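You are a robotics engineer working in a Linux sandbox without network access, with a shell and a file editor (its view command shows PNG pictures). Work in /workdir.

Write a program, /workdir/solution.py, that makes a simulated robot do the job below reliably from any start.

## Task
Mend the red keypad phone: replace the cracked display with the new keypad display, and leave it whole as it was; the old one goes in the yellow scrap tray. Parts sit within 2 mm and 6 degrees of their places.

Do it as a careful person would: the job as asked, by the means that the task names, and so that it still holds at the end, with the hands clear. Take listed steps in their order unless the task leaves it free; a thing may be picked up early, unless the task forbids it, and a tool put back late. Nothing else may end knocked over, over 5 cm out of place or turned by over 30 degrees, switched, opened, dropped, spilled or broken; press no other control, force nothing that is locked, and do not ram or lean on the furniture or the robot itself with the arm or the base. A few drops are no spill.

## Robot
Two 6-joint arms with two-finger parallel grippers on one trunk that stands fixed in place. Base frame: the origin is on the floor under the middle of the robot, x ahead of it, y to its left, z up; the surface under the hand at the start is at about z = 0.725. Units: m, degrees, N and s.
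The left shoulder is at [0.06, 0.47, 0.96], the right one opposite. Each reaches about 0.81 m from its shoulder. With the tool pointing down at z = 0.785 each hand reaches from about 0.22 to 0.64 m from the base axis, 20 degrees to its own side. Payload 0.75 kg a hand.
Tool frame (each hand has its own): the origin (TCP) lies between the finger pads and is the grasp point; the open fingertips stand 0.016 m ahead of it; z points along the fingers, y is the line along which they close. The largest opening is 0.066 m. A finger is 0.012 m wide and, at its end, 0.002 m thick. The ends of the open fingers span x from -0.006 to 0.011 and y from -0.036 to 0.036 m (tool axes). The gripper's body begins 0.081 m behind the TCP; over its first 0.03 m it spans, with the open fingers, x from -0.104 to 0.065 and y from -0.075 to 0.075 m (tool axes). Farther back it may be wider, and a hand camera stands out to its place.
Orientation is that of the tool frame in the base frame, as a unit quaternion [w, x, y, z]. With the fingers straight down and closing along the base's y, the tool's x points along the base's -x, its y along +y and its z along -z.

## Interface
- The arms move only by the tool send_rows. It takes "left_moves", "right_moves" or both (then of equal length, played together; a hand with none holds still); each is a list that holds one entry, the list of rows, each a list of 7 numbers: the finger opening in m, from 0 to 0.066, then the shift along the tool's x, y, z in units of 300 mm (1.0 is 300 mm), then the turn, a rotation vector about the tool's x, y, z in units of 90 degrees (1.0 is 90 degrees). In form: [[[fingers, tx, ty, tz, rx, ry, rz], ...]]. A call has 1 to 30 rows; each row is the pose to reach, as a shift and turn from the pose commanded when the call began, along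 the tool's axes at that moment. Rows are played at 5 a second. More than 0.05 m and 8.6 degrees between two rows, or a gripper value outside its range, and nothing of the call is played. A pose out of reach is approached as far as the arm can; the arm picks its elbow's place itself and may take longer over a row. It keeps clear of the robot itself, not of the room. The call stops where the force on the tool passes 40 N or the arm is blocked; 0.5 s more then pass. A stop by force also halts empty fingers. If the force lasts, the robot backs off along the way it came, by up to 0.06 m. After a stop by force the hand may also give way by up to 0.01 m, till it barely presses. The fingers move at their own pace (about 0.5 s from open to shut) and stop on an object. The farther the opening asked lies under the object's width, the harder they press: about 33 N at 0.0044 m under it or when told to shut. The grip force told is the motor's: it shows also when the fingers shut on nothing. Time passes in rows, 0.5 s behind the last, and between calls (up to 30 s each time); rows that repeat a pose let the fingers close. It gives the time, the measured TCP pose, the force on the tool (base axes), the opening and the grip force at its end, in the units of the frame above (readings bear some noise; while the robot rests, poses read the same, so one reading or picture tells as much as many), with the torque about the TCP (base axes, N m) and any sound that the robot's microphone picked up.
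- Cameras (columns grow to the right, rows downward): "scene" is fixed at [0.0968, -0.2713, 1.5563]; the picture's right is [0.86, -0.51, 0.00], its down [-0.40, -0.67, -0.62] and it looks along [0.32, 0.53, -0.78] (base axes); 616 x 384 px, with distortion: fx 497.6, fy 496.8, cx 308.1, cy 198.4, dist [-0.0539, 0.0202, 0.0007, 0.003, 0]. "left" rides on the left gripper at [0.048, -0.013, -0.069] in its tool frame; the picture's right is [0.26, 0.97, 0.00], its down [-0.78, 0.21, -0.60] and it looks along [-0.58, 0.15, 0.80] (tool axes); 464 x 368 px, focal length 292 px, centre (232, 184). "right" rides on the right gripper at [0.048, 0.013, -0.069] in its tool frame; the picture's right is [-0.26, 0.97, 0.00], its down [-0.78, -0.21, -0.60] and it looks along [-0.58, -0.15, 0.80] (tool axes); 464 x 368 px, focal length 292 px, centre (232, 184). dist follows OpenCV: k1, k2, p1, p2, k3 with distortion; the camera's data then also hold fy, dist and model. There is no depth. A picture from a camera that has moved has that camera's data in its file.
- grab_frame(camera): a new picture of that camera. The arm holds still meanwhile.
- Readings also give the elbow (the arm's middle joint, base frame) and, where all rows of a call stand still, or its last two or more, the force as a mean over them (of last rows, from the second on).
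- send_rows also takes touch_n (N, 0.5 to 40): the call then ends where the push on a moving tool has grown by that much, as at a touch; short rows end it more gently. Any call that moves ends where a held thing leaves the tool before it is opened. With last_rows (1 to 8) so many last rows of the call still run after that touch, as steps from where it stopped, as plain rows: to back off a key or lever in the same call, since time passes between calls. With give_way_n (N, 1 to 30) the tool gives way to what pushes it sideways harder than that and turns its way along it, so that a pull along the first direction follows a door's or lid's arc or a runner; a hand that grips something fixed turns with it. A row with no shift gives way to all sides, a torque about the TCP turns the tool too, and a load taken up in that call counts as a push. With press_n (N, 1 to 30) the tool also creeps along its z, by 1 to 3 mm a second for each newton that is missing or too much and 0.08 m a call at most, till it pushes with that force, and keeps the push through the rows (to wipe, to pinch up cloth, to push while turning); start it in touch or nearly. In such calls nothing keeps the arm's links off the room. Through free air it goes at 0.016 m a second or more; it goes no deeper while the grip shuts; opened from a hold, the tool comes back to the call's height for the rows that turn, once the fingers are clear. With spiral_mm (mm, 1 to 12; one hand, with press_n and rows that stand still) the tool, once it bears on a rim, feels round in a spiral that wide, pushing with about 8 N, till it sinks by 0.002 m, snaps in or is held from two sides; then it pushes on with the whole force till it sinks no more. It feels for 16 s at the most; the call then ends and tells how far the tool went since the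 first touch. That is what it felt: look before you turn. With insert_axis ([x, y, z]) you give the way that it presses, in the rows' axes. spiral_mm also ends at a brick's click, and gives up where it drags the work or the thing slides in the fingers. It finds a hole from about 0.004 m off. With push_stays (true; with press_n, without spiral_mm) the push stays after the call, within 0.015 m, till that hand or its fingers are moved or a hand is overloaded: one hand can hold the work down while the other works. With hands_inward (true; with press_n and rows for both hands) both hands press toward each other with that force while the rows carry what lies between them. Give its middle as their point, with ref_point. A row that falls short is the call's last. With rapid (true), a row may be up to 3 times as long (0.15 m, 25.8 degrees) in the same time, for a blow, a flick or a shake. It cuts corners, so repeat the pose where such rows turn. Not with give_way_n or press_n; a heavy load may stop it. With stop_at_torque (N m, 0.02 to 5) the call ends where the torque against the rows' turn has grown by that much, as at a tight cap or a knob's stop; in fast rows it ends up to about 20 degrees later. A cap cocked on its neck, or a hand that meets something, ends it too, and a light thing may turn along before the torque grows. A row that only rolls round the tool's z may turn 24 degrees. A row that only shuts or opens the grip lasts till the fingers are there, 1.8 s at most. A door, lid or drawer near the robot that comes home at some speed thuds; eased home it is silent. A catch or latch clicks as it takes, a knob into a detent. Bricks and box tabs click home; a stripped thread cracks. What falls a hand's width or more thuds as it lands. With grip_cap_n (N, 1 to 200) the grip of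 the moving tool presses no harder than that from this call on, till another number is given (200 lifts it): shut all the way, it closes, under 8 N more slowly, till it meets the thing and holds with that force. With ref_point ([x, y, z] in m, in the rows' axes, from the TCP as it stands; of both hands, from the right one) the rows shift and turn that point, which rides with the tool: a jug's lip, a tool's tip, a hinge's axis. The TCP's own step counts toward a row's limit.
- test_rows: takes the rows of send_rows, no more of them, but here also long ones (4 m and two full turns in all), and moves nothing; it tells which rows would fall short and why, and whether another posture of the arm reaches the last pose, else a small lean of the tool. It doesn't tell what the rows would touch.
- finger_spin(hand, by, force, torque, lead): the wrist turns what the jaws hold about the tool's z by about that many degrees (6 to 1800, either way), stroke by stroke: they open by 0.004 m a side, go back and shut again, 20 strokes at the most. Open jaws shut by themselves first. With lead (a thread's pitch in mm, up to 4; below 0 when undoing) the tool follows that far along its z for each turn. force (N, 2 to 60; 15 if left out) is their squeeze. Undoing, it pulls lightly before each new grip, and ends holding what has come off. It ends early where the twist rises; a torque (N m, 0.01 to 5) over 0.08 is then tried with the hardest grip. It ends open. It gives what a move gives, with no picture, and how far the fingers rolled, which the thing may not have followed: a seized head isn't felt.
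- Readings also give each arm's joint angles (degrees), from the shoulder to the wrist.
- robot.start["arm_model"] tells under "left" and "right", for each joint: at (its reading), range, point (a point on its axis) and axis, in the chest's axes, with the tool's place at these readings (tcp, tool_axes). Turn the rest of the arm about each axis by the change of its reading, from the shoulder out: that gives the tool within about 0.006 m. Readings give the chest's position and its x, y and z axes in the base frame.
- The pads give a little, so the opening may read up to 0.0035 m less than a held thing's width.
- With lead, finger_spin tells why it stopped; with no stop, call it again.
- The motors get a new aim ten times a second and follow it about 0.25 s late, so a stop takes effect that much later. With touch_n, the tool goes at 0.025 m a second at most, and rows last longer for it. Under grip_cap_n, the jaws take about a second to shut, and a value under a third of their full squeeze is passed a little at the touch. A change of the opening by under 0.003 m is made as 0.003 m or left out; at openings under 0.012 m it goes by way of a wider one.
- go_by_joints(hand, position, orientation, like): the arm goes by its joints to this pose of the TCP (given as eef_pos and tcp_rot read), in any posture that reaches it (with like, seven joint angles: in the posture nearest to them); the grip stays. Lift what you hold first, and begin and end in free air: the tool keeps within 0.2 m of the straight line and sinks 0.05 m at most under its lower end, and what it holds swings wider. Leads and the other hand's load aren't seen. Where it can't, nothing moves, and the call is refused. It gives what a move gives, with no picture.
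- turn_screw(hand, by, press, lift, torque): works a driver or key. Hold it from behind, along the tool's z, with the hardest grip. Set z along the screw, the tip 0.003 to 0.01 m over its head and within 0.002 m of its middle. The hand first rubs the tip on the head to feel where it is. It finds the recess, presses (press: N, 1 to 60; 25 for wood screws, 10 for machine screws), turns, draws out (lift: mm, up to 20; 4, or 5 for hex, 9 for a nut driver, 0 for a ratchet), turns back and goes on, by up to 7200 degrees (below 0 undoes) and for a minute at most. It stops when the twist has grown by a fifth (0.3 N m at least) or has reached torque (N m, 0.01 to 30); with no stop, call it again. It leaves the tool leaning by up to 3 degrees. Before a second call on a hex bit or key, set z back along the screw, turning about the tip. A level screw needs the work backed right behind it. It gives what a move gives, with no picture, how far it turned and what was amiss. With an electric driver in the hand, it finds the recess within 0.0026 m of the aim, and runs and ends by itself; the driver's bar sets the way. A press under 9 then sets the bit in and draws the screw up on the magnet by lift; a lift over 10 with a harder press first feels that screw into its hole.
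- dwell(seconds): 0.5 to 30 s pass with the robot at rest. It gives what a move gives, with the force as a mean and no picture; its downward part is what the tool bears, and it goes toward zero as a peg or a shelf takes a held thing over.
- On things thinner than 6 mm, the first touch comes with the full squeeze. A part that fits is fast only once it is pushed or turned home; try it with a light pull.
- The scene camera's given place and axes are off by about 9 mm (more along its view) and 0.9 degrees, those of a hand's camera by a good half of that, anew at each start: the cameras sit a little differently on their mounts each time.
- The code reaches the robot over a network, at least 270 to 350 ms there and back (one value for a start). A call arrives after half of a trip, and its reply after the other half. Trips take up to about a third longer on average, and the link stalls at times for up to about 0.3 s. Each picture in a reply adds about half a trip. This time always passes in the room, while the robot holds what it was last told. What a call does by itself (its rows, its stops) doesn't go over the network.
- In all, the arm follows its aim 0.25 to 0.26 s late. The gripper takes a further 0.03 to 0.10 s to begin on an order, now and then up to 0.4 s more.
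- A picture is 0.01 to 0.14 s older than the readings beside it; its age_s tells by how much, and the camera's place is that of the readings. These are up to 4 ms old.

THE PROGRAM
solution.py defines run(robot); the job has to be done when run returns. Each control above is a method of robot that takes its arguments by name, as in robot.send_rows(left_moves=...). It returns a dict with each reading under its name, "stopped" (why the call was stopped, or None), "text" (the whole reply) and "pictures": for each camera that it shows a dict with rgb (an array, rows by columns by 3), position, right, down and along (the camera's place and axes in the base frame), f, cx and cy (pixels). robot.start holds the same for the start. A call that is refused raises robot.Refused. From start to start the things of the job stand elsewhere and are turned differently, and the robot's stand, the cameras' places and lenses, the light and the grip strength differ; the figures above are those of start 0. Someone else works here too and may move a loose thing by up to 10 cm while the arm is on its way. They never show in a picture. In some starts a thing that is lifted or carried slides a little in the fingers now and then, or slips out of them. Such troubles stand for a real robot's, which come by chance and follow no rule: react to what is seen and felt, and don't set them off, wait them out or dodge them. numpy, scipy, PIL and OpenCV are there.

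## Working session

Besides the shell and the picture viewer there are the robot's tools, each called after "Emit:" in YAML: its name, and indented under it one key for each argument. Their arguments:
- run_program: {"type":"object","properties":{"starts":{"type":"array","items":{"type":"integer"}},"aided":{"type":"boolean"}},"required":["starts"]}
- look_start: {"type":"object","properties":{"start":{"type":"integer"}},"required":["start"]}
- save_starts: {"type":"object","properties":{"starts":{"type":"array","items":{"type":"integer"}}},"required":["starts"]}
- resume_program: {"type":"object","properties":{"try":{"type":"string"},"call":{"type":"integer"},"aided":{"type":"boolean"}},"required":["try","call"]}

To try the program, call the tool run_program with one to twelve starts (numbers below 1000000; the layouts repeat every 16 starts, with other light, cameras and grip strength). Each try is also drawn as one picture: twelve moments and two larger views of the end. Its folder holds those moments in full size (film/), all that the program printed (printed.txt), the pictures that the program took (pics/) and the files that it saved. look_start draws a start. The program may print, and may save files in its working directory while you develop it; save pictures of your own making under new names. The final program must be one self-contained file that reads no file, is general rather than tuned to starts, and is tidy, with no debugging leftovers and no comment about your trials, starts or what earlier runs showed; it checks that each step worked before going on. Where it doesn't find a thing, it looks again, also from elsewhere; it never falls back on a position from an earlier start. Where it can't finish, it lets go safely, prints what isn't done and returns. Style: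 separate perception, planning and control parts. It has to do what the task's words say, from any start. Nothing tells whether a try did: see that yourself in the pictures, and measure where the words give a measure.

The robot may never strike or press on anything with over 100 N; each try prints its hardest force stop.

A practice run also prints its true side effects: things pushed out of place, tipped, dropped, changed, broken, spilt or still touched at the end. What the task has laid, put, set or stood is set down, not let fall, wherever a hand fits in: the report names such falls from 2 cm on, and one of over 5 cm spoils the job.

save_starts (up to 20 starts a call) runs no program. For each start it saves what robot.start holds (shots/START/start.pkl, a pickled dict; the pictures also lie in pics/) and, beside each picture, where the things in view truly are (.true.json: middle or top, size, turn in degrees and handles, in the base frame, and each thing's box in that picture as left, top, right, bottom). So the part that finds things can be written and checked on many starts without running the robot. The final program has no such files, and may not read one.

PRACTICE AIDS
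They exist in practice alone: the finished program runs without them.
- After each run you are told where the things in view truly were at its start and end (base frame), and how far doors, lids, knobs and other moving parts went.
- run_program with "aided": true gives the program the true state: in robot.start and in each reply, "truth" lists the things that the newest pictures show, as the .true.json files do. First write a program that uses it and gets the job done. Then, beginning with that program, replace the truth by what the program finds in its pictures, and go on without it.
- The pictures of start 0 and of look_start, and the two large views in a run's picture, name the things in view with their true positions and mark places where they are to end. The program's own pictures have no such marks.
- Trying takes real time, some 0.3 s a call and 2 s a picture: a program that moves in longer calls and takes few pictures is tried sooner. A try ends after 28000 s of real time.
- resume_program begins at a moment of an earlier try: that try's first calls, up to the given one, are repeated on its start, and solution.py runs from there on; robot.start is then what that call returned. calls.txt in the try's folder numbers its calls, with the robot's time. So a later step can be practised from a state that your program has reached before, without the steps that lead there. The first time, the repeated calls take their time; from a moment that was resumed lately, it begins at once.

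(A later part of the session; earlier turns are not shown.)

```bash
cd /workdir; cat src/a_geom.py src/b_see.py
```

```text
import functools
import itertools

import cv2
import numpy as np
from scipy.spatial.transform import Rotation


# ---------------------------------------------------------------- geometry

def pose(rotation=None, position=(0.0, 0.0, 0.0)):
    m = np.eye(4)
    if rotation is not None:
        m[:3, :3] = rotation
    m[:3, 3] = position
    return m


def shift(x=0.0, y=0.0, z=0.0):
    return pose(None, (x, y, z))


def rotation_of(vector):
    return cv2.Rodrigues(np.array(vector, float))[0]


def vector_of(rotation):
    return Rotation.from_matrix(rotation).as_rotvec()


def turn(x=0.0, y=0.0, z=0.0):
    """A pure turn, given as a rotation vector in degrees."""
    return pose(rotation_of(np.radians([x, y, z])))


def inverse(m):
    return pose(m[:3, :3].T, -m[:3, :3].T @ m[:3, 3])


def to_pose(six):
    """Shift (mm) and rotation vector (degrees) as a pose."""
    return pose(rotation_of(np.radians(six[3:])), six[:3])


def to_six(m):
    return np.r_[m[:3, 3], np.degrees(vector_of(m[:3, :3]))]


def gap(a, b):
    """How far pose `a` is shifted (mm) and turned (degrees) from `b`, along the axes in which both are given."""
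    return np.r_[a[:3, 3] - b[:3, 3], np.degrees(vector_of(a[:3, :3] @ b[:3, :3].T))]


def between(a, b, most_shift, most_turn):
    """Poses in even steps from after `a` up to `b`."""
    way = to_six(inverse(a) @ b)
    count = int(max(np.linalg.norm(way[:3]) / most_shift, np.linalg.norm(way[3:]) / most_turn)) + 1
    return [a @ to_pose(way * (k + 1) / count) for k in range(count)]


def apply(m, points):
    return np.asarray(points, float) @ m[:3, :3].T + m[:3, 3]


def square_up(matrix):
    u, _, vt = np.linalg.svd(matrix)
    return u @ vt


def unit(v):
    return v / (np.linalg.norm(v, axis=-1, keepdims=True) + 1e-12)


def heading(m):
    return np.degrees(np.arctan2(m[1, 0], m[0, 0]))


def slant(m):
    return np.degrees(np.arccos(np.clip(m[2, 2], -1, 1)))


def least_squares(residuals, x, rounds=6):
    x = np.array(x, float)
    for _ in range(rounds):
        r = residuals(x)
        jac = np.array([(residuals(x + 1e-4 * e) - r) / 1e-4 for e in np.eye(len(x))]).T
        step = np.linalg.lstsq(jac, -r, rcond=None)[0]
        x += step
        if np.abs(step).max() < 1e-3:
            break
    return x


TIP = shift(3.4, 0.0, 16.0)
FINGER_HALF, FINGER_THICK, WIDE_OPEN = 4.86, 2.25, 66.0


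class Kinematics:
    """Pose of the point between the fingertips for six joint angles (degrees), and back."""

    def __init__(self, start, hand):
        model = start["arm_model"][hand]
        self.moving = [i for i, axis in enumerate(model["axis"]) if np.linalg.norm(axis) > 0.5]
        chest = np.array(start["chest position"])
        self.rest = np.array(model["at"])[self.moving]
        self.range = np.array(model["range"])[self.moving]
        self.points = (np.array(model["point"])[self.moving] + chest) * 1000
        self.axes = unit(np.array(model["axis"])[self.moving])
        self.tip = pose(square_up(np.array(model["tool_axes"]).T), (model["tcp"] + chest) * 1000) @ TIP
        self.shoulder = self.points[1]
        self.wrist = apply(inverse(self.tip), self.points[4])
        self.span = np.linalg.norm(self.points[2] - self.shoulder) + np.linalg.norm(self.points[4] - self.points[2])

    def chain(self, joints):
        """The fingertips' pose, and each joint's axis and a point on it."""
        m, axes, points = np.eye(4), [], []
        for axis, point, angle in zip(self.axes, self.points, np.radians(joints - self.rest)):
            axes.append(m[:3, :3] @ axis)
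            points.append(apply(m, point))
            r = rotation_of(axis * angle)
            m = m @ pose(r, point - r @ point)
        return m @ self.tip, np.array(axes), np.array(points)

    def forward(self, joints):
        return self.chain(joints)[0]

    def joints_for(self, target, near):
        joints = np.array(near, float)
        for _ in range(60):
            m, axes, points = self.chain(joints)
            miss = gap(target, m)
            if np.abs(miss).max() < 1e-4:
                break
            jac = np.vstack([np.radians(np.cross(axes, m[:3, 3] - points)).T, axes.T])
            step = np.linalg.solve(jac.T @ jac + 1e-4 * np.eye(6), jac.T @ miss)
            joints += step * min(1.0, 12.0 / np.abs(step).max())
        return joints

    def torques(self, joints, force):
        """The joints' torques (N m) for a force (N) at the fingertips."""
        tip, axes, points = self.chain(joints)
        return (axes * np.cross(tip[:3, 3] - points, force)).sum(1) / 1000

    def loads(self, joints):
        """How much of the arm's own weight (kg m) each joint bears."""
        tip, axes, points = self.chain(joints)
        masses = ((0.7, points[2], 2), (0.8, points[4], 4), (1.0, apply(tip, (0, 0, -130)), 6))
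        return sum((np.arange(6) < borne_by) * (axes * np.cross(place - points, (0, 0, -mass))).sum(1)
                   for mass, place, borne_by in masses) / 1000

    def spare_reach(self, target):
        return self.span - np.linalg.norm(apply(target, self.wrist) - self.shoulder)


# -------------------------------------------------------------- perception

BRIGHT = np.array([1.0, 1.0, 1.0]) / 3
RED = np.array([1.0, -0.5, -0.5])
GREEN = np.array([-0.5, 1.0, -0.5])
YELLOW = np.array([0.6, 0.2, -0.8])
BLUE_ON_GREEN = np.array([0.0, -1.0, 1.0])
STEEL = np.array([1.1, -0.425, -0.425])
STEEL_ON_BLUE = np.array([1.0, 0.0, -1.0])


class Edges:
    """Sample points of a thing's edges. Across each, toward the inside, the colour rises along `tint`."""

    def __init__(self, points, along, outward, tint):
        self.points = np.array(points, float)
        self.along, self.outward, self.tint = (
            np.array(np.broadcast_to(a, self.points.shape), float) for a in (along, outward, tint))

    def __add__(self, other):
        return Edges(*(np.vstack([a, b]) for a, b in zip(self.fields(), other.fields())))

    def fields(self):
        return self.points, self.along, self.outward, self.tint

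    def where(self, keep):
        return Edges(*(a[keep] for a in self.fields()))

    def moved(self, m):
        r = m[:3, :3].T
        return Edges(apply(m, self.points), self.along @ r, self.outward @ r, self.tint)

    def faces(self, eye):
        return ((eye - self.points) * self.outward).sum(1) > 0

    def silhouette(self, eye, bottom):
        """The outline of an upright prism with this top: walls that face the eye show their foot."""
        points = self.points.copy()
        points[self.faces(eye), 2] = bottom
        return Edges(points, self.along, self.outward, self.tint)

    def not_behind(self, eye, low, high):
        """The edges that a box from `low` to `high` leaves in sight."""
        a, b = ((np.array(corner) - self.points) / (eye - self.points + 1e-9) for corner in (low, high))
        return self.where(np.maximum(np.minimum(a, b).max(1), 0) > np.maximum(a, b).min(1))


def rectangle(x0, x1, half_width, z, tint, y=0.0, radius=1.5, spacing=1.3, sides=(0, 1, 2, 3)):
    """Edges of a level rectangle with round corners; its sides are numbered left, near, right, far."""
    corners = np.array([(x1 - radius, half_width - radius), (x0 + radius, half_width - radius),
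                        (x0 + radius, radius - half_width), (x1 - radius, radius - half_width)]) + (0, y)
    points, angles = [], []
    for k in sides:
        side = corners[(k + 1) % 4] - corners[k]
        arc = int(radius * np.pi / 2 / spacing) if radius > 2 else 0
        count = max(2, int(np.linalg.norm(side) / spacing))
        points += [corners[k]] * arc + [corners[k] + side * (i + 0.5) / count for i in range(count)]
        angles += [k + (i + 0.5) / arc for i in range(arc)] + [k + 1] * count
    angles = np.array(angles) * np.pi / 2
    outward = np.c_[np.cos(angles), np.sin(angles), np.zeros(len(angles))]
    return Edges(np.c_[points, np.full(len(points), z)] + radius * outward, np.cross((0, 0, 1), outward), outward, tint)


def block(x0, x1, half_width, z0, z1):
    return np.array([(x, y, z) for z in (z0, z1) for x in (x0, x1) for y in (-half_width, half_width)], float)


def finger_edges(opening):
    edges = None
    back = np.linspace(2, 34, 24)[:, None]
    for side in (-1, 1):
        y = side * (opening / 2 - 0.1)
        far, near = np.array([-0.357, side * 0.1, -1]), np.array([0.207, side * 0.427, -1])
        end = np.linspace(-3.4, 3.4, 10)[:, None] * (1, 0, 0) + (0, y, 0)
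        finger = (Edges(end, (1, 0, 0), (0, 0, 1), -BRIGHT)
                  + Edges((-FINGER_HALF, y, 0) + back * far, far, (-1, 0, 0), -BRIGHT)
                  + Edges((FINGER_HALF, y + side * FINGER_THICK, 0) + back * near, near, (1, 0, 0), -BRIGHT))
        edges = finger if edges is None else edges + finger
    return edges


def finger_corners(opening, side, length):
    """Corners of one finger from its end to `length` behind it."""
    return np.array([(x + slope * t, side * (opening / 2 + depth + flare * t), -t)
                     for t in (0, length) for x, slope in ((-FINGER_HALF, -0.36), (FINGER_HALF, 0.21))
                     for depth, flare in ((0, 0.1), (FINGER_THICK, 0.43))])


class Match:
    """A fitted pose (thing to camera), and how much of the thing's outline bears it out."""

    def __init__(self, found, seen, share, whole):
        self.pose, self.seen, self.share, self.whole = found, seen, share, whole

    def good(self):
        return self.seen >= 50 and self.share >= 0.6


class View:
    """One picture."""

    def __init__(self, picture):
        self.image = cv2.GaussianBlur(picture["rgb"].astype(np.float32), (0, 0), 0.7)
        self.focal = picture["f"]
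        self.centre = np.array([picture["cx"], picture["cy"]]) - 0.5
        self.barrel = picture["dist"][0] if "dist" in picture else 0.0
        self.camera = pose(square_up(np.array([picture["right"], picture["down"], picture["along"]]).T),
                           np.array(picture["position"]) * 1000)
        self.hidden = np.ones(self.image.shape[:2], np.uint8)
        self.hidden[3:-3, 3:-3] = 0

    def project(self, points):
        flat = points[..., :2] / np.maximum(points[..., 2:], 1.0)
        return flat * (1 + self.barrel * np.minimum((flat ** 2).sum(-1, keepdims=True), 1)) * self.focal + self.centre

    @staticmethod
    def sample(image, pixels, kind=cv2.INTER_LINEAR):
        grid = np.clip(pixels.reshape(len(pixels), -1, 2), -9, 9999).astype(np.float32)
        values = cv2.remap(image, grid, None, kind, borderMode=cv2.BORDER_REPLICATE)
        return values.reshape(pixels.shape[:-1] + image.shape[2:])

    def shadow_of(self, points, margin=3):
        mask = np.zeros_like(self.hidden)
        hull = cv2.convexHull(np.clip(self.project(points), -4000, 4000).round().astype(np.int32))
        cv2.fillConvexPoly(mask, hull, 1)
        return cv2.dilate(mask, np.ones((2 * margin + 1, 2 * margin + 1)))

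    def hide_fingers(self, mount, opening):
        for side in (-1, 1):
            self.hidden |= self.shadow_of(apply(mount, finger_corners(opening, side, 55)))

    def normals(self, edges):
        """Pixels of edges given in the camera's frame, and their outward normals in the picture."""
        pixels = self.project(edges.points)
        along = unit(self.project(edges.points + 0.1 * edges.along) - pixels)
        normals = along[:, ::-1] * (1, -1)
        outward = self.project(edges.points + 0.1 * edges.outward) - pixels
        return pixels, normals * np.where((normals * outward).sum(1) < 0, -1, 1)[:, None]

    def search(self, edges, reach, hidden, weakest=5.0):
        """For each edge point: where the picture's edge lies, if one is found within `reach` pixels."""
        pixels, normals = self.normals(edges)
        spots = np.arange(-reach - 1, reach + 1.01, 0.25)
        lines = pixels[:, None] + spots[:, None] * normals[:, None]
        profile = (self.sample(self.image, lines) * edges.tint[:, None]).sum(2)
        blocked = self.sample(hidden, lines[:, 4:-4], cv2.INTER_NEAREST) > 0
        spots, drop = spots[4:-4], np.where(blocked, 0, profile[:, :-8] - profile[:, 8:])
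        best = (drop * (1 - 0.4 * (spots / reach) ** 2)).argmax(1)
        peak = drop[np.arange(len(drop)), best]
        weight = np.clip(drop - 0.7 * peak[:, None], 0, None) * (np.abs(spots - spots[best][:, None]) < 2)
        offset = (weight * spots).sum(1) / (weight.sum(1) + 1e-9)
        middle = len(spots) // 2
        seen = ~blocked[:, max(middle - 6, 0):middle + 7].any(1)
        found = seen & (peak > weakest) & (best > 0) & (best < len(spots) - 1)
        return pixels + offset[:, None] * normals, normals, seen, found

    def fit(self, model, guess, sigma, reaches=(8, 5, 3, 3), hidden=None, start=None):
        """Fits the edges model(eye). `sigma` tells how far (mm, degrees, in the thing's axes) `guess` may be off."""
        hidden = self.hidden if hidden is None else self.hidden | hidden
        m = guess if start is None else start
        prior = np.diag(1 / np.array(sigma, float) ** 2)
        for reach in reaches:
            edges = model(inverse(m)[:3, 3])
            targets, normals, seen, found = self.search(edges.moved(m), reach, hidden)
            scale = max(0.45, reach / 6)
            for _ in range(5):
                points = apply(m, edges.points)
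                miss = ((self.project(points) - targets) * normals).sum(1)
                depth = np.maximum(points[:, 2:], 1.0)
                slope = np.c_[normals, -(normals * points[:, :2] / depth).sum(1)] * self.focal / depth @ m[:3, :3]
                jac = np.c_[slope, np.radians(np.cross(edges.points, slope))]
                weight = found / (1 + (miss / scale) ** 2) / (3 * scale) ** 2
                info = jac.T @ (jac * weight[:, None]) + prior
                m = m @ to_pose(-np.linalg.solve(info, jac.T @ (weight * miss) + prior @ to_six(inverse(guess) @ m)))
        good = int((found & (np.abs(miss) < 1.0)).sum())
        self.fits = getattr(self, "fits", []) + [(edges, m, seen, found, miss)]  #DEV
        self.spread = np.sqrt(np.diag(np.linalg.inv(info)))  #DEV
        return Match(m, good, good / max(seen.sum(), 1), good / len(seen))

    def scan(self, model, guess, spans, spacing, width=2.0):
        """The shift of `guess` (along the thing's axes) at which its edges stand out best, to about `width` pixels."""
        axes = [np.arange(-int(s / spacing), int(s / spacing) + 1) * spacing for s in spans]
        shifts = np.stack(np.meshgrid(*axes, indexing="ij"), -1).reshape(-1, 3)
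        edges = model(inverse(guess)[:3, 3]).moved(guess)
        image = cv2.GaussianBlur(self.image, (0, 0), width * 0.7)
        step = width * self.normals(edges)[1]
        pixels = self.project(edges.points + (shifts @ guess[:3, :3].T)[:, None])
        drop = ((self.sample(image, pixels - step) - self.sample(image, pixels + step)) * edges.tint).sum(2)
        scores = (np.tanh(drop / 25) * (self.sample(self.hidden, pixels, cv2.INTER_NEAREST) == 0)).mean(1)
        return guess @ shift(*shifts[scores.argmax()])

    def sweep(self, model, frame, span, cell, count=4):
        """Likely poses, with their scores, of a thing that lies turned any way within `span` of the origin of `frame`."""
        size, border = 2 * int(span / cell) + 1, int(100 / cell)
        axis = (np.arange(size + 2 * border) - size // 2 - border) * cell
        grid = np.stack(np.meshgrid(axis, axis, [0.0], indexing="ij"), -1)[:, :, 0]
        blurred = cv2.GaussianBlur(self.image, (0, 0), 0.5 * cell * self.focal / np.linalg.norm(frame[:3, 3]))
        blurred[self.hidden > 0] = np.nan

        @functools.lru_cache(None)
        def plan(z, tint):
            return self.sample(blurred, self.project(apply(frame, grid + (0, 0, z)))) @ np.float32(tint) / 20

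        def beside(point, tint):
            i, j = np.round(point[:2] / cell).astype(int) + border
            return plan(2 * round(point[2] / 2), tuple(tint))[i:i + size, j:j + size]

        yaws = np.arange(0, 360, 6)
        scores = np.zeros((len(yaws), size, size), np.float32)
        for score, yaw in zip(scores, yaws):
            edges = model(inverse(frame @ turn(z=yaw))[:3, 3]).moved(turn(z=yaw))
            edges = edges.where(np.linspace(0, len(edges.points) - 1, 70).astype(int))
            for point, out, tint in zip(edges.points, 1.2 * cell * edges.outward, edges.tint):
                drop = beside(point - out, tint) - beside(point + out, tint)
                score += np.where(np.isnan(drop), 0, np.clip(drop, -1, 1)) / 70
        likely = []
        for _ in range(count):
            k, i, j = np.unravel_index(scores.argmax(), scores.shape)
            likely.append((frame @ shift(axis[i + border], axis[j + border]) @ turn(z=yaws[k]), scores[k, i, j]))
            scores[np.arange(k - 5, k + 6) % len(yaws), max(i - 5, 0):i + 6, max(j - 5, 0):j + 6] = -1
        return likely

    def colours(self, points):
        """The colours at those of the points (camera frame) that are in sight."""
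        pixels = self.project(points)
        return self.sample(self.image, pixels)[self.sample(self.hidden, pixels, cv2.INTER_NEAREST) == 0]


def find_mount(view, nominal, opening):
    """Pose of the fingertips in the camera's frame, from the fingers' own outline."""
    edges = finger_edges(opening)
    start = view.scan(lambda eye: edges, nominal, (14, 12, 16), 1.5, 3.0)
    return view.fit(lambda eye: edges, nominal, (6, 6, 8, 0.4, 0.4, 0.4), (10, 6, 4, 3, 3), start=start)


class Bearings:
    """Where the fingertips truly are on the bench (origin: on the mat under the phone's middle).

    The joints read wrong by nearly constant angles. These and the bench's place are fitted
    to all sightings of the vice; what the last sighting leaves over is carried along.
    """

    def __init__(self, kin, bench):
        self.kin, self.first = kin, bench
        self.values = np.zeros(12)
        self.bench = bench
        self.sightings = []

    def add(self, joints, tip):
        self.sightings = [s for s in self.sightings if np.abs(s[0] - joints).max() > 3][-14:] + [(joints, tip)]
        loose = np.array([1.2, 1.0, 1.0, 1.0, 3.0, 3.0, 20, 20, 6, 0.4, 0.4, 4])

        def residuals(x):
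            into = inverse(self.first @ to_pose(x[6:]))
            misses = [to_six(inverse(t) @ into @ self.kin.forward(q + x[:6])) / (0.8, 0.8, 0.8, 0.2, 0.2, 0.2)
                      for q, t in self.sightings]
            return np.r_[np.concatenate(misses), x / loose]

        self.values = least_squares(residuals, self.values, 3)
        self.bench = self.kin.forward(joints + self.values[:6]) @ inverse(tip)

    def tip(self, joints):
        return inverse(self.bench) @ self.kin.forward(joints + self.values[:6])

    def joints_for(self, tip, near):
        return self.kin.joints_for(self.bench @ tip, near + self.values[:6]) - self.values[:6]
```

```bash
cd /workdir; cat src/b_parts.py dev/dbg.py dev/dbg2.py dev/e41.py dev/res.sh dev/last.sh dev/sum.sh; cat dev/m0.py
```

```text
# The shapes of the things, in mm. Those of the phone's parts are given as they sit on the bench.

VICE = rectangle(-79.88, 79.88, 41.87, 11.45, BLUE_ON_GREEN, radius=6.3, spacing=2.0)
JAWS = rectangle(-68.4, 68.4, 17.0, 23.35, STEEL_ON_BLUE, radius=1.0)
BODY = rectangle(-55.55, 55.55, 23.85, 27.05, GREEN, radius=7.0, spacing=2.0)


def bench_edges(eye, closed=False):
    """The vice with the phone's body in it; a cover on the phone hides the body."""
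    vice = VICE.silhouette(eye, 0.0).not_behind(eye, (-58, -26, 19), (58, 26, 36))
    jaws = JAWS.where((np.abs(JAWS.points[:, 0]) > 58) & ~JAWS.faces(eye))
    edges = (vice.not_behind(eye, (-70, -19, 12), (70, 19, 25))
             + jaws.not_behind(eye, (-56.5, -25, 19), (56.5, 25, 36 if closed else 29)))
    if closed:
        return edges
    body = BODY.where(np.abs(BODY.points[:, 1]) > 18).silhouette(eye, 20.0)
    return edges + body.not_behind(eye, (-52, -21, 28), (50, 21, 34))


class Thing:
    """A loose thing: an upright outline with marks on top. Its own frame lies under its middle."""

    def __init__(self, name, middle, bottom, size, outline, marks):
        self.name, self.size = name, np.array(size, float)
        self.seat = shift(middle, 0.0, bottom)
        self.outline, self.marks = outline.moved(inverse(self.seat)), marks.moved(inverse(self.seat))
        self.corners = block(-size[0] / 2, size[0] / 2, size[1] / 2, 0.0, size[2])

    def edges(self, eye):
        return self.outline.silhouette(eye, 0.0) + self.marks


class Part(Thing):
    """A part of the phone.

    The fingers' lowest corner grips it `foot` above its underside. It goes into a pocket (`slide` 1)
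    or over a step (-1) that is `depth` high. One that snaps home is pressed at `rails` to either side.
    """

    def __init__(self, *shape, foot, slide, depth, tilt, rails=None):
        super().__init__(*shape)
        self.foot, self.slide, self.depth, self.tilt, self.rails = foot, slide, depth, tilt, rails


def display(name):
    marks = (rectangle(4.6, 44.65, 15.87, 31.75, BRIGHT)
             + rectangle(-4.1, 0.5, 7.0, 28.8, -GREEN, radius=0.8, spacing=0.8, sides=(0, 1, 2)))
    outline = rectangle(0.9, 47.1, 18.1, 31.6, -GREEN, spacing=2.0)
    return Part(name, 24.0, 26.9, (46, 36, 4.9), outline.where(off_tab(outline, 8)), marks,
                foot=2.3, slide=1, depth=1.45, tilt=3.0)


def bezel():
    marks = (rectangle(4.36, 44.9, 15.9, 32.2, -STEEL)
             + rectangle(-6.9, -2.0, 10.1, 29.6, STEEL, radius=0.8, spacing=0.8, sides=(0, 1, 2)))
    outline = rectangle(-1.75, 49.85, 20.8, 32.7, STEEL)
    return Part("bezel", 24.0, 29.0, (51.6, 41.6, 3.7), outline.where(off_tab(outline, 11)), marks,
                foot=1.0, slide=-1, depth=2.8, tilt=3.0, rails=18.4)


def keys():
    marks = (rectangle(-19.75, -9.17, 5.05, 36.0, RED, y=-10.7) + rectangle(-19.75, -9.17, 5.05, 35.9, GREEN, y=10.7)
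             + rectangle(-46.3, -22.0, 15.7, 36.1, BRIGHT, sides=(0, 1, 2)))
    outline = rectangle(-50.6, -6.0, 19.0, 33.0, RED, sides=(0, 1, 2))
    return Part("keypad with the key board", -29.5, 26.9, (43, 38, 9.1), outline, marks,
                foot=2.1, slide=1, depth=1.45, tilt=3.0)


def cover():
    marks = (rectangle(3.7, 45.1, 16.4, 35.2, -RED, radius=2.0, spacing=1.8)
             + rectangle(-47.3, -7.6, 16.9, 35.2, -RED, radius=2.0, spacing=1.8))
    outline = rectangle(-55.8, 55.8, 23.9, 35.2, RED, radius=7.2, spacing=1.8)
    return Part("cover", 0.0, 27.0, (111.8, 48, 8.2), outline, marks,
                foot=2.5, slide=-1, depth=1.35, tilt=2.0, rails=20.3)


def off_tab(outline, half_width):
    """Which points of an outline lie clear of a tab at its near end."""
    return (outline.outward[:, 0] > -0.5) | (np.abs(outline.points[:, 1]) > half_width)


COVER, KEYS, BEZEL = cover(), keys(), bezel()
OLD_DISPLAY, NEW_DISPLAY = display("cracked display"), display("new display")
TRAY_RIM = rectangle(-55, 55, 42.5, 22.0, YELLOW, radius=8.0)
TRAY = Thing("scrap tray", 0.0, 0.0, (110, 85, 22), TRAY_RIM, TRAY_RIM.where(slice(0)))


def phone_edges(eye):
    """The closed phone in its vice."""
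    cover_edges = COVER.edges(eye - COVER.seat[:3, 3]).moved(COVER.seat)
    return bench_edges(eye, closed=True) + cover_edges + KEYS.marks.moved(KEYS.seat)

import pickle, time, os
np.set_printoptions(precision=2, suppress=True, linewidth=170)
_LOG = open('log.txt','a')
def log(*a):
    print(*a, file=_LOG, flush=True)
def truth(r, name):
    for t in r.get('truth',[]):
        if t['name']==name: return t
def extra(r):
    return [l for l in r['text'].split('\n') if not l.startswith(('stops so far','left_','right_','left joints','right joints','chest','time_s'))]
def overlay(view, fits=None, s=2):
    im=cv2.resize(view.rgb[:,:,::-1],None,fx=s,fy=s,interpolation=cv2.INTER_CUBIC)
    for edges,m,seen,found,miss in fits or view.fits[-1:]:
        for p,a,b,c in zip(view.project(apply(m,edges.points)),seen,found,miss):
            col=(255,0,0) if not a else (0,0,255) if not b else (0,255,255) if abs(c)>.9 else (255,0,255)
            cv2.circle(im,tuple(np.round((p*s+(s-1)/2)*8).astype(int).tolist()),8,col,-1,shift=3)
    return im
import io, types
class _P(pickle.Pickler):
    def persistent_id(s,o):
        if type(o).__name__=='Robot': return 'ROBOT'
        for k in ('COVER','KEYS','BEZEL','OLD_DISPLAY','NEW_DISPLAY','TRAY'):
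            if o is globals().get(k): return 'G:'+k
        if isinstance(o,(type,types.FunctionType)) and globals().get(o.__name__) is o and o.__module__ not in ('builtins',) and not o.__module__.startswith(('numpy','scipy')): return 'G:'+o.__name__
def freeze(o,path):
    with open(path,'wb') as f: _P(f).dump(o)
def thaw(path,robot=None):
    class U(pickle.Unpickler):
        def persistent_load(s,i): return robot if i=='ROBOT' else globals()[i[2:]]
    return U(open(path,'rb')).load()

DEV=True; _N=[0]
def dev_picture(hand):
    r=hand.robot.grab_frame(camera=hand.name); _N[0]+=1; p=r['pictures'][hand.name]; v=View(p); v.name='v%03d'%_N[0]; v.rgb=p['rgb']; v.fits=[]
    v.d=dict(pictures={hand.name:p},truth=r.get('truth',[]),mount=hand.mount,opening=hand.arm.opening,tip=hand.tip(),grasp=hand.grasp,held=hand.held and hand.held.name,time=r.get('time_s'))
    v.hand=hand
    return v
def dev_save(v):
    v.d['tip']=v.hand.tip(); pickle.dump(v.d,open(v.name+'.pkl','wb')); cv2.imwrite(v.name+'.jpg',overlay(v,v.fits or None) if v.fits else v.rgb[:,:,::-1])
import threading
_BEAT=[time.time(),time.time()]
def _watch():
    while True:
        time.sleep(2)
        if time.time()-_BEAT[0]>150 or time.time()-_BEAT[1]>1900: log('WATCHDOG'); os._exit(3)
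threading.Thread(target=_watch,daemon=True).start()
class Robot:
    """my own counting wrapper; leaves the real object untouched"""
    def __init__(s,real): s.real=real; s.calls=0; s.start=real.start; s.Refused=real.Refused
    def _do(s,f,k):
        s.calls+=1; r=f(**k); _BEAT[0]=time.time(); return r
    def send_rows(s,**k): return s._do(s.real.send_rows,k)
    def grab_frame(s,**k): return s._do(s.real.grab_frame,k)
    def go_by_joints(s,**k): return s._do(s.real.go_by_joints,k)
_STEP=[0]; RESUME=None
def dev_step(J):
    step,thing,_=J.to_do[0]; k=_STEP[0]; _STEP[0]+=1
    freeze((J,_N[0],k,J.robot.calls),'s%d.state'%k)
    log('STEP',k,step.__name__,thing.name,'call',J.robot.calls,'t',max(h.arm.reply['time_s'] for h in J.hands))
def dev_truth(J):
    h=J.worker()
    if h:
        for t in h.arm.reply.get('truth',[]):
            if any(w in t['name'] for w in ('display','cover','key','tray','vice')): log('      truth',t['name'],t['centre'],t['yaw'],t['tilt'])
def dev_resume(robot):
    if RESUME:
        J,_N[0],_STEP[0],robot.calls=thaw(RESUME,robot); return J
def run(robot):
    robot=Robot(robot)
    J,_,_,_=thaw(STATE,robot)
    h=J.worker(); a=h.arm; a.take_reading(robot.start); a.command=a.command_for(a.joints); a.rest(); a.doubt=0.3
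    a.fingers=66
    tip=shift(z=22)@Grip(h,COVER,LEAN,0).on(COVER.seat)
    h.move(tip); h.move(shift(z=5)@tip,tip)
    q=h.bearings.joints_for(tip,a.joints); T=a.kin.forward(q)
    out=unit(apply(T,a.kin.wrist)-a.kin.shoulder)
    log('spare',a.kin.spare_reach(T),'out',out)
    def gbj(m):
        d=a.doubt; a.jump(m,q); a.doubt=d
    def A(): h.move(shift(-4,0,4)@tip,tip,pace=8.)
    def B(): a.move([a.kin.joints_for(shift(*(-3*out+(0,0,3)))@T,q),q],8.,True)
    def C():
        b=a.kin.joints_for(shift(*(-3*out+(0,0,3)))@T,q)
        gbj(a.command_for(b,np.clip((b-a.joints)/.04,-1,1)))
        gbj(a.command_for(q,np.clip((q-a.joints)/.04,-1,1)))
        gbj(a.command_for(q))
    def D():
        b=a.kin.joints_for(shift(z=6)@T,q)
        gbj(a.command_for(b,np.clip((b-a.joints)/.04,-1,1)))
        gbj(a.command_for(q,np.clip((q-a.joints)/.04,-1,1)))
        gbj(a.command_for(q))
    for f in (A,B,C,D):
        M=[];Q=[]
        for k in range(12):
            f(); M.append(gap(h.tip(),tip)); Q.append(a.joints-q)
        M=np.array(M);Q=np.array(Q)
        log(f.__name__,'mean',M.mean(0),'sd',M.std(0),'| q',Q.mean(0),Q.std(0)); log('    z',M[:,2])
        if f in (C,D):
            for k in range(3): a.play([a.command]*3); log('    hold',gap(h.tip(),tip))
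STATE='/workdir/runs/036_start13/s3.state'; LEAN=27
#!/bin/sh
# dev/res.sh RUN K : build a program that resumes at step K of RUN
cd /workdir
echo "RESUME='/workdir/runs/$1/s$2.state'" > tmp/m_res.py
dev/build.sh tmp/m_res.py; grep "^STEP $2 " runs/$1/log.txt
#!/bin/sh
cd /workdir; date; d=$(ls -d runs/* | tail -1); echo $d; cat $d/log.txt | cut -c1-${1:-170}
#!/bin/sh
# brief account of the last N runs
cd /workdir; date
for d in $(ls -d runs/* | tail -${1:-1}); do echo "== $d"; grep -E "^(STEP|USE|PARK|PICK|TROUBLE|END|WATCH|Trace|  File|[A-Za-z]*Error)|released|pressed|TEXT" $d/log.txt | grep -v "heard: \(pop\|snap\)'\]" | cut -c1-150; done
```

```bash
cd /workdir; grep -n "" runs/036_start13/log.txt | sed -n 30,75p | cut -c1-170; grep -h "rise" runs/036_start{9,2,10}/log.txt | awk '{print}' | head -30
```

```text
30:        settle [-2.72  1.18  1.12  0.2   0.1   0.13]
31:        settle [-0.34 -0.64  5.31 -0.16 -0.    0.02]
32:        settle [-1.45 -0.11  0.93  0.02 -0.04 -0.15]
33:        settle [-0.55  0.59  2.42 -0.06 -0.04  0.18]
34:        settle [ 0.13  0.87 -2.23 -0.22  0.08 -0.16]
35:        settle [ 1.25  0.79 -0.48 -0.02 -0.05 -0.03]
36:        settle [-1.7  -2.46  3.3  -0.13  0.11 -0.1 ]
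37:    v011 cover off [-0.34  0.2   0.06 -0.6  -0.24  0.12] 1.00 225 / 1.00 122 dpred [ 0.79 -1.59  0.02]
38:TROUBLE the fingers do not get round the cover
39:      truth new keypad display [0.417, -0.125, 0.738] -90.0 0
40:      truth grey keypad [0.392, -0.03, 0.763] -90.0 0
41:      truth keypad phone body [0.42, -0.03, 0.753] -90.0 0
42:      truth steel display bezel [0.441, -0.03, 0.76] -90.0 0
43:      truth red front cover [0.42, -0.03, 0.76] -90.0 0
44:      truth cracked display [0.441, -0.03, 0.758] -90.0 0
45:      truth phone vice [0.42, -0.03, 0.742] -90.0 0
46:      truth yellow scrap tray [0.331, -0.156, 0.74] -179.0 0
47:STEP 3 take_off cover call 34 t 57.2
48:        rise [-0.81  1.55 -5.54  0.46  0.34 -0.06]
49:        rise [ 0.84  1.36 -1.37  0.25 -0.09  0.34]
50:        travel [ 1.84 -1.75 -1.69 -0.44 -0.02  0.07]
51:   spot v012 cover [(array([ -1.,  -1.,  27.,  -3.,   1., 180.]), '0.60 0.60'), (array([ 1., -1., 27., -1., -0.,  0.]), '0.97 0.97'), (array([ 1., -1., 27., -1., -0., 
52:PARK cover left 27 [  0. 143.] cost 17.3 left spare [40, 162, 39, 36] clear [62, 61, 61, 62]
53:        travel [ 2.06  0.21  0.99  0.17  0.08 -0.04]
54:    v013 cover off [-0.36  0.28  0.01 -0.8  -0.3   0.1 ] 0.99 256 / 1.00 142 dpred [-0.87  1.59 -0.69]
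55:        settle [ 0.46 -0.98  1.1  -0.38  0.05 -0.22]
56:    v014 cover off [-0.37  0.32  0.13 -0.76 -0.34  0.11] 1.00 245 / 1.00 133 dpred [ 0.38 -0.13  0.61]
57:        settle [-1.23  1.08 -0.58  0.24  0.05 -0.02]
58:        settle [-2.27  0.1  -0.23 -0.2   0.04 -0.1 ]
59:        settle [ 0.95  0.57  1.12  0.03 -0.09 -0.19]
60:        settle [ 0.77  1.39 -1.37  0.15 -0.21 -0.14]
61:        settle [ 0.54 -0.98  4.52 -0.41  0.05  0.16]
62:        settle [ 2.67 -1.19  1.87 -0.03 -0.19 -0.01]
63:        settle [-0.83 -1.77  1.37  0.12  0.06 -0.09]
64:        settle [-0.89 -3.23 -0.98 -0.33  0.05 -0.17]
65:    v015 cover off [-0.4   0.26  0.02 -0.65 -0.2   0.1 ] 1.00 223 / 1.00 88 dpred [ 0.17 -0.23  0.25]
66:        settle [-2.    0.56 -2.39  0.22 -0.01 -0.08]
67:        settle [-1.5   0.58 -2.36  0.02  0.09 -0.23]
68:        settle [-0.87  0.67  1.1   0.08 -0.03 -0.01]
69:        settle [-0.9   1.07 -0.28 -0.06  0.1   0.09]
70:    v016 cover off [-0.26  0.23  0.06 -0.53 -0.14  0.12] 1.00 228 / 1.00 100 dpred [ 0.04  0.17 -0.08]
71:        before [ -0.99   1.24   4.32   0.57 -26.7   -0.07]
72:        rise [ -1.38   1.85 -12.92   0.29   0.73   0.17]
73:        rise [ -1.65   2.21 -12.91   0.27   0.62   0.29]
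74:        rise [ -2.27   3.17 -12.72   0.52   0.62   0.23]
75:        rise [ -2.38   3.39 -12.72   0.5    0.62   0.35]
        rise [ 0.67  0.52 -3.87  0.08  0.02  0.18]
        rise [-0.56  1.21 -3.46  0.3   0.35  0.25]
        rise [ 0.66 -0.4  -1.67  0.01  0.02  0.04]
        rise [-0.43  0.58 -2.9   0.33  0.32  0.14]
        rise [0.34 0.46 0.35 0.29 0.05 0.01]
        rise [ 0.42 -1.24  0.93 -0.27 -0.09 -0.01]
        rise [ 0.26 -1.35  1.32 -0.39 -0.09 -0.01]
        rise [-0.38 -0.95 -0.41 -0.24  0.11 -0.07]
        rise [ 1.27  2.1  -0.2   0.1  -0.02 -0.02]
        rise [-1.07  0.43 -2.51 -0.03  0.18 -0.05]
        rise [ 1.42  1.04 -1.24  0.15 -0.09  0.04]
        rise [ 0.42 -0.07  0.53 -0.02  0.08 -0.05]
        rise [-1.48 -1.65 -0.55 -0.13 -0.03 -0.06]
        rise [ 1.12  1.18  1.54  0.34 -0.31  0.24]
        rise [-0.53  0.43  0.63  0.21  0.08  0.  ]
        rise [ 0.4   0.52  1.91  0.32 -0.24  0.07]
        rise [-0.41 -0.53  0.47  0.06 -0.05  0.22]
        rise [ 0.3   0.32 -0.89  0.02  0.06  0.  ]
        rise [ 0.39  0.42 -1.72 -0.06  0.08  0.08]
        rise [ 0.89  0.36  0.27  0.08 -0.23  0.3 ]
        rise [ 0.42  0.86 -1.04  0.07 -0.04  0.07]
        rise [-0.57  0.29 -2.59 -0.16  0.28  0.03]
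        rise [ 0.32 -0.64 -1.31 -0.38  0.13  0.16]
        rise [ 0.28 -0.23 -2.19 -0.15 -0.15  0.51]
        rise [ 0.91  2.18 -0.13  0.17  0.04  0.09]
        rise [ 1.11  0.94 -0.56  0.21 -0.18 -0.13]
        rise [ 0.47  0.52 -0.33 -0.03 -0.21  0.38]
        rise [ 0.47  1.58  0.08  0.35 -0.03 -0.25]
        rise [ 0.35  0.82 -1.62 -0.01 -0.11  0.2 ]
        rise [ 0.49  0.78 -1.34  0.21 -0.04  0.21]
```

```bash
cd /workdir; grep -h " / " runs/036_start{9,2,10}/log.txt runs/034_start0/log.txt | sed 's/.* \/ //' | awk '{print $1, $2}' | sort -n | head -24 | tr '\n' ';'; echo; grep -h " / " runs/036_start{9,2,10}/log.txt runs/034_start0/log.txt | wc -l;  grep -h " / " runs/036_start{9,2,10}/log.txt runs/034_start0/log.txt | sed 's/.*dpred//' | tr -d '[]' | awk '{m=sqrt($1*$1+$2*$2); print m}' | sort -n | tail -8 | tr '\n' ' '; grep -h "^   bench" runs/036_start*/log.txt runs/034_start0/log.txt | cut -c1-150
```

```text
0.96 188;0.97 175;0.97 204;0.97 220;0.97 231;0.98 166;0.98 166;0.98 167;0.98 168;0.98 172;0.98 183;0.98 192;0.98 194;0.98 196;0.98 211;0.98 228;0.98 241;0.98 250;0.98 256;0.99 133;0.99 152;0.99 156;0.99 157;0.99 165;
171
1.08301 1.15676 1.20487 1.26764 1.27953 1.44627 1.49566 2.10155    bench [-17.02   2.13   2.41   0.67  -0.19  -2.83] 1.00 687 [131, 133, 163, 190, 297, 386, 386, 685, 685, 685]
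   bench [  4.59 -10.44  -0.98   1.11   2.62  -1.74] 1.00 636 [33, 73, 96, 108, 143, 326, 326, 635, 635, 635]
   bench [ 0.03  2.14  4.6   1.81 -3.9  -2.63] 0.99 612 [128, 148, 171, 251, 298, 300, 300, 605, 605, 605]
   bench [17.13 14.83  0.51  2.43  1.9  -0.14] 0.99 540 [11, 16, 61, 97, 113, 139, 206, 206, 537, 537]
   bench [-12.9   -6.25  -0.25   0.79   1.63  -2.62] 1.00 419 [131, 131, 419, 419, 419]
   bench [-1.15  1.08 -0.1   0.43  0.37  0.12] 0.99 373 [130, 130, 369, 369, 369]
   bench [-14.02  -7.58  -1.17   1.9    2.58  -6.22] 1.00 701 [7, 119, 153, 159, 173, 220, 384, 384, 701, 701]
   bench [-12.7    9.04  -0.89  -1.88   1.84   4.91] 0.99 683 [65, 70, 102, 127, 154, 182, 396, 396, 676, 676]
   bench [-0.53  0.35 -0.09 -0.02 -0.04  0.01] 1.00 389 [144, 144, 389, 389, 389]
   bench [ 0.07  0.61  0.27  0.46 -0.17 -0.01] 1.00 393 [149, 149, 393, 393, 393]
   bench [ 5.42 14.59  1.82  0.15 -0.11  1.28] 1.00 621 [30, 52, 72, 98, 125, 143, 306, 306, 619, 619]
```

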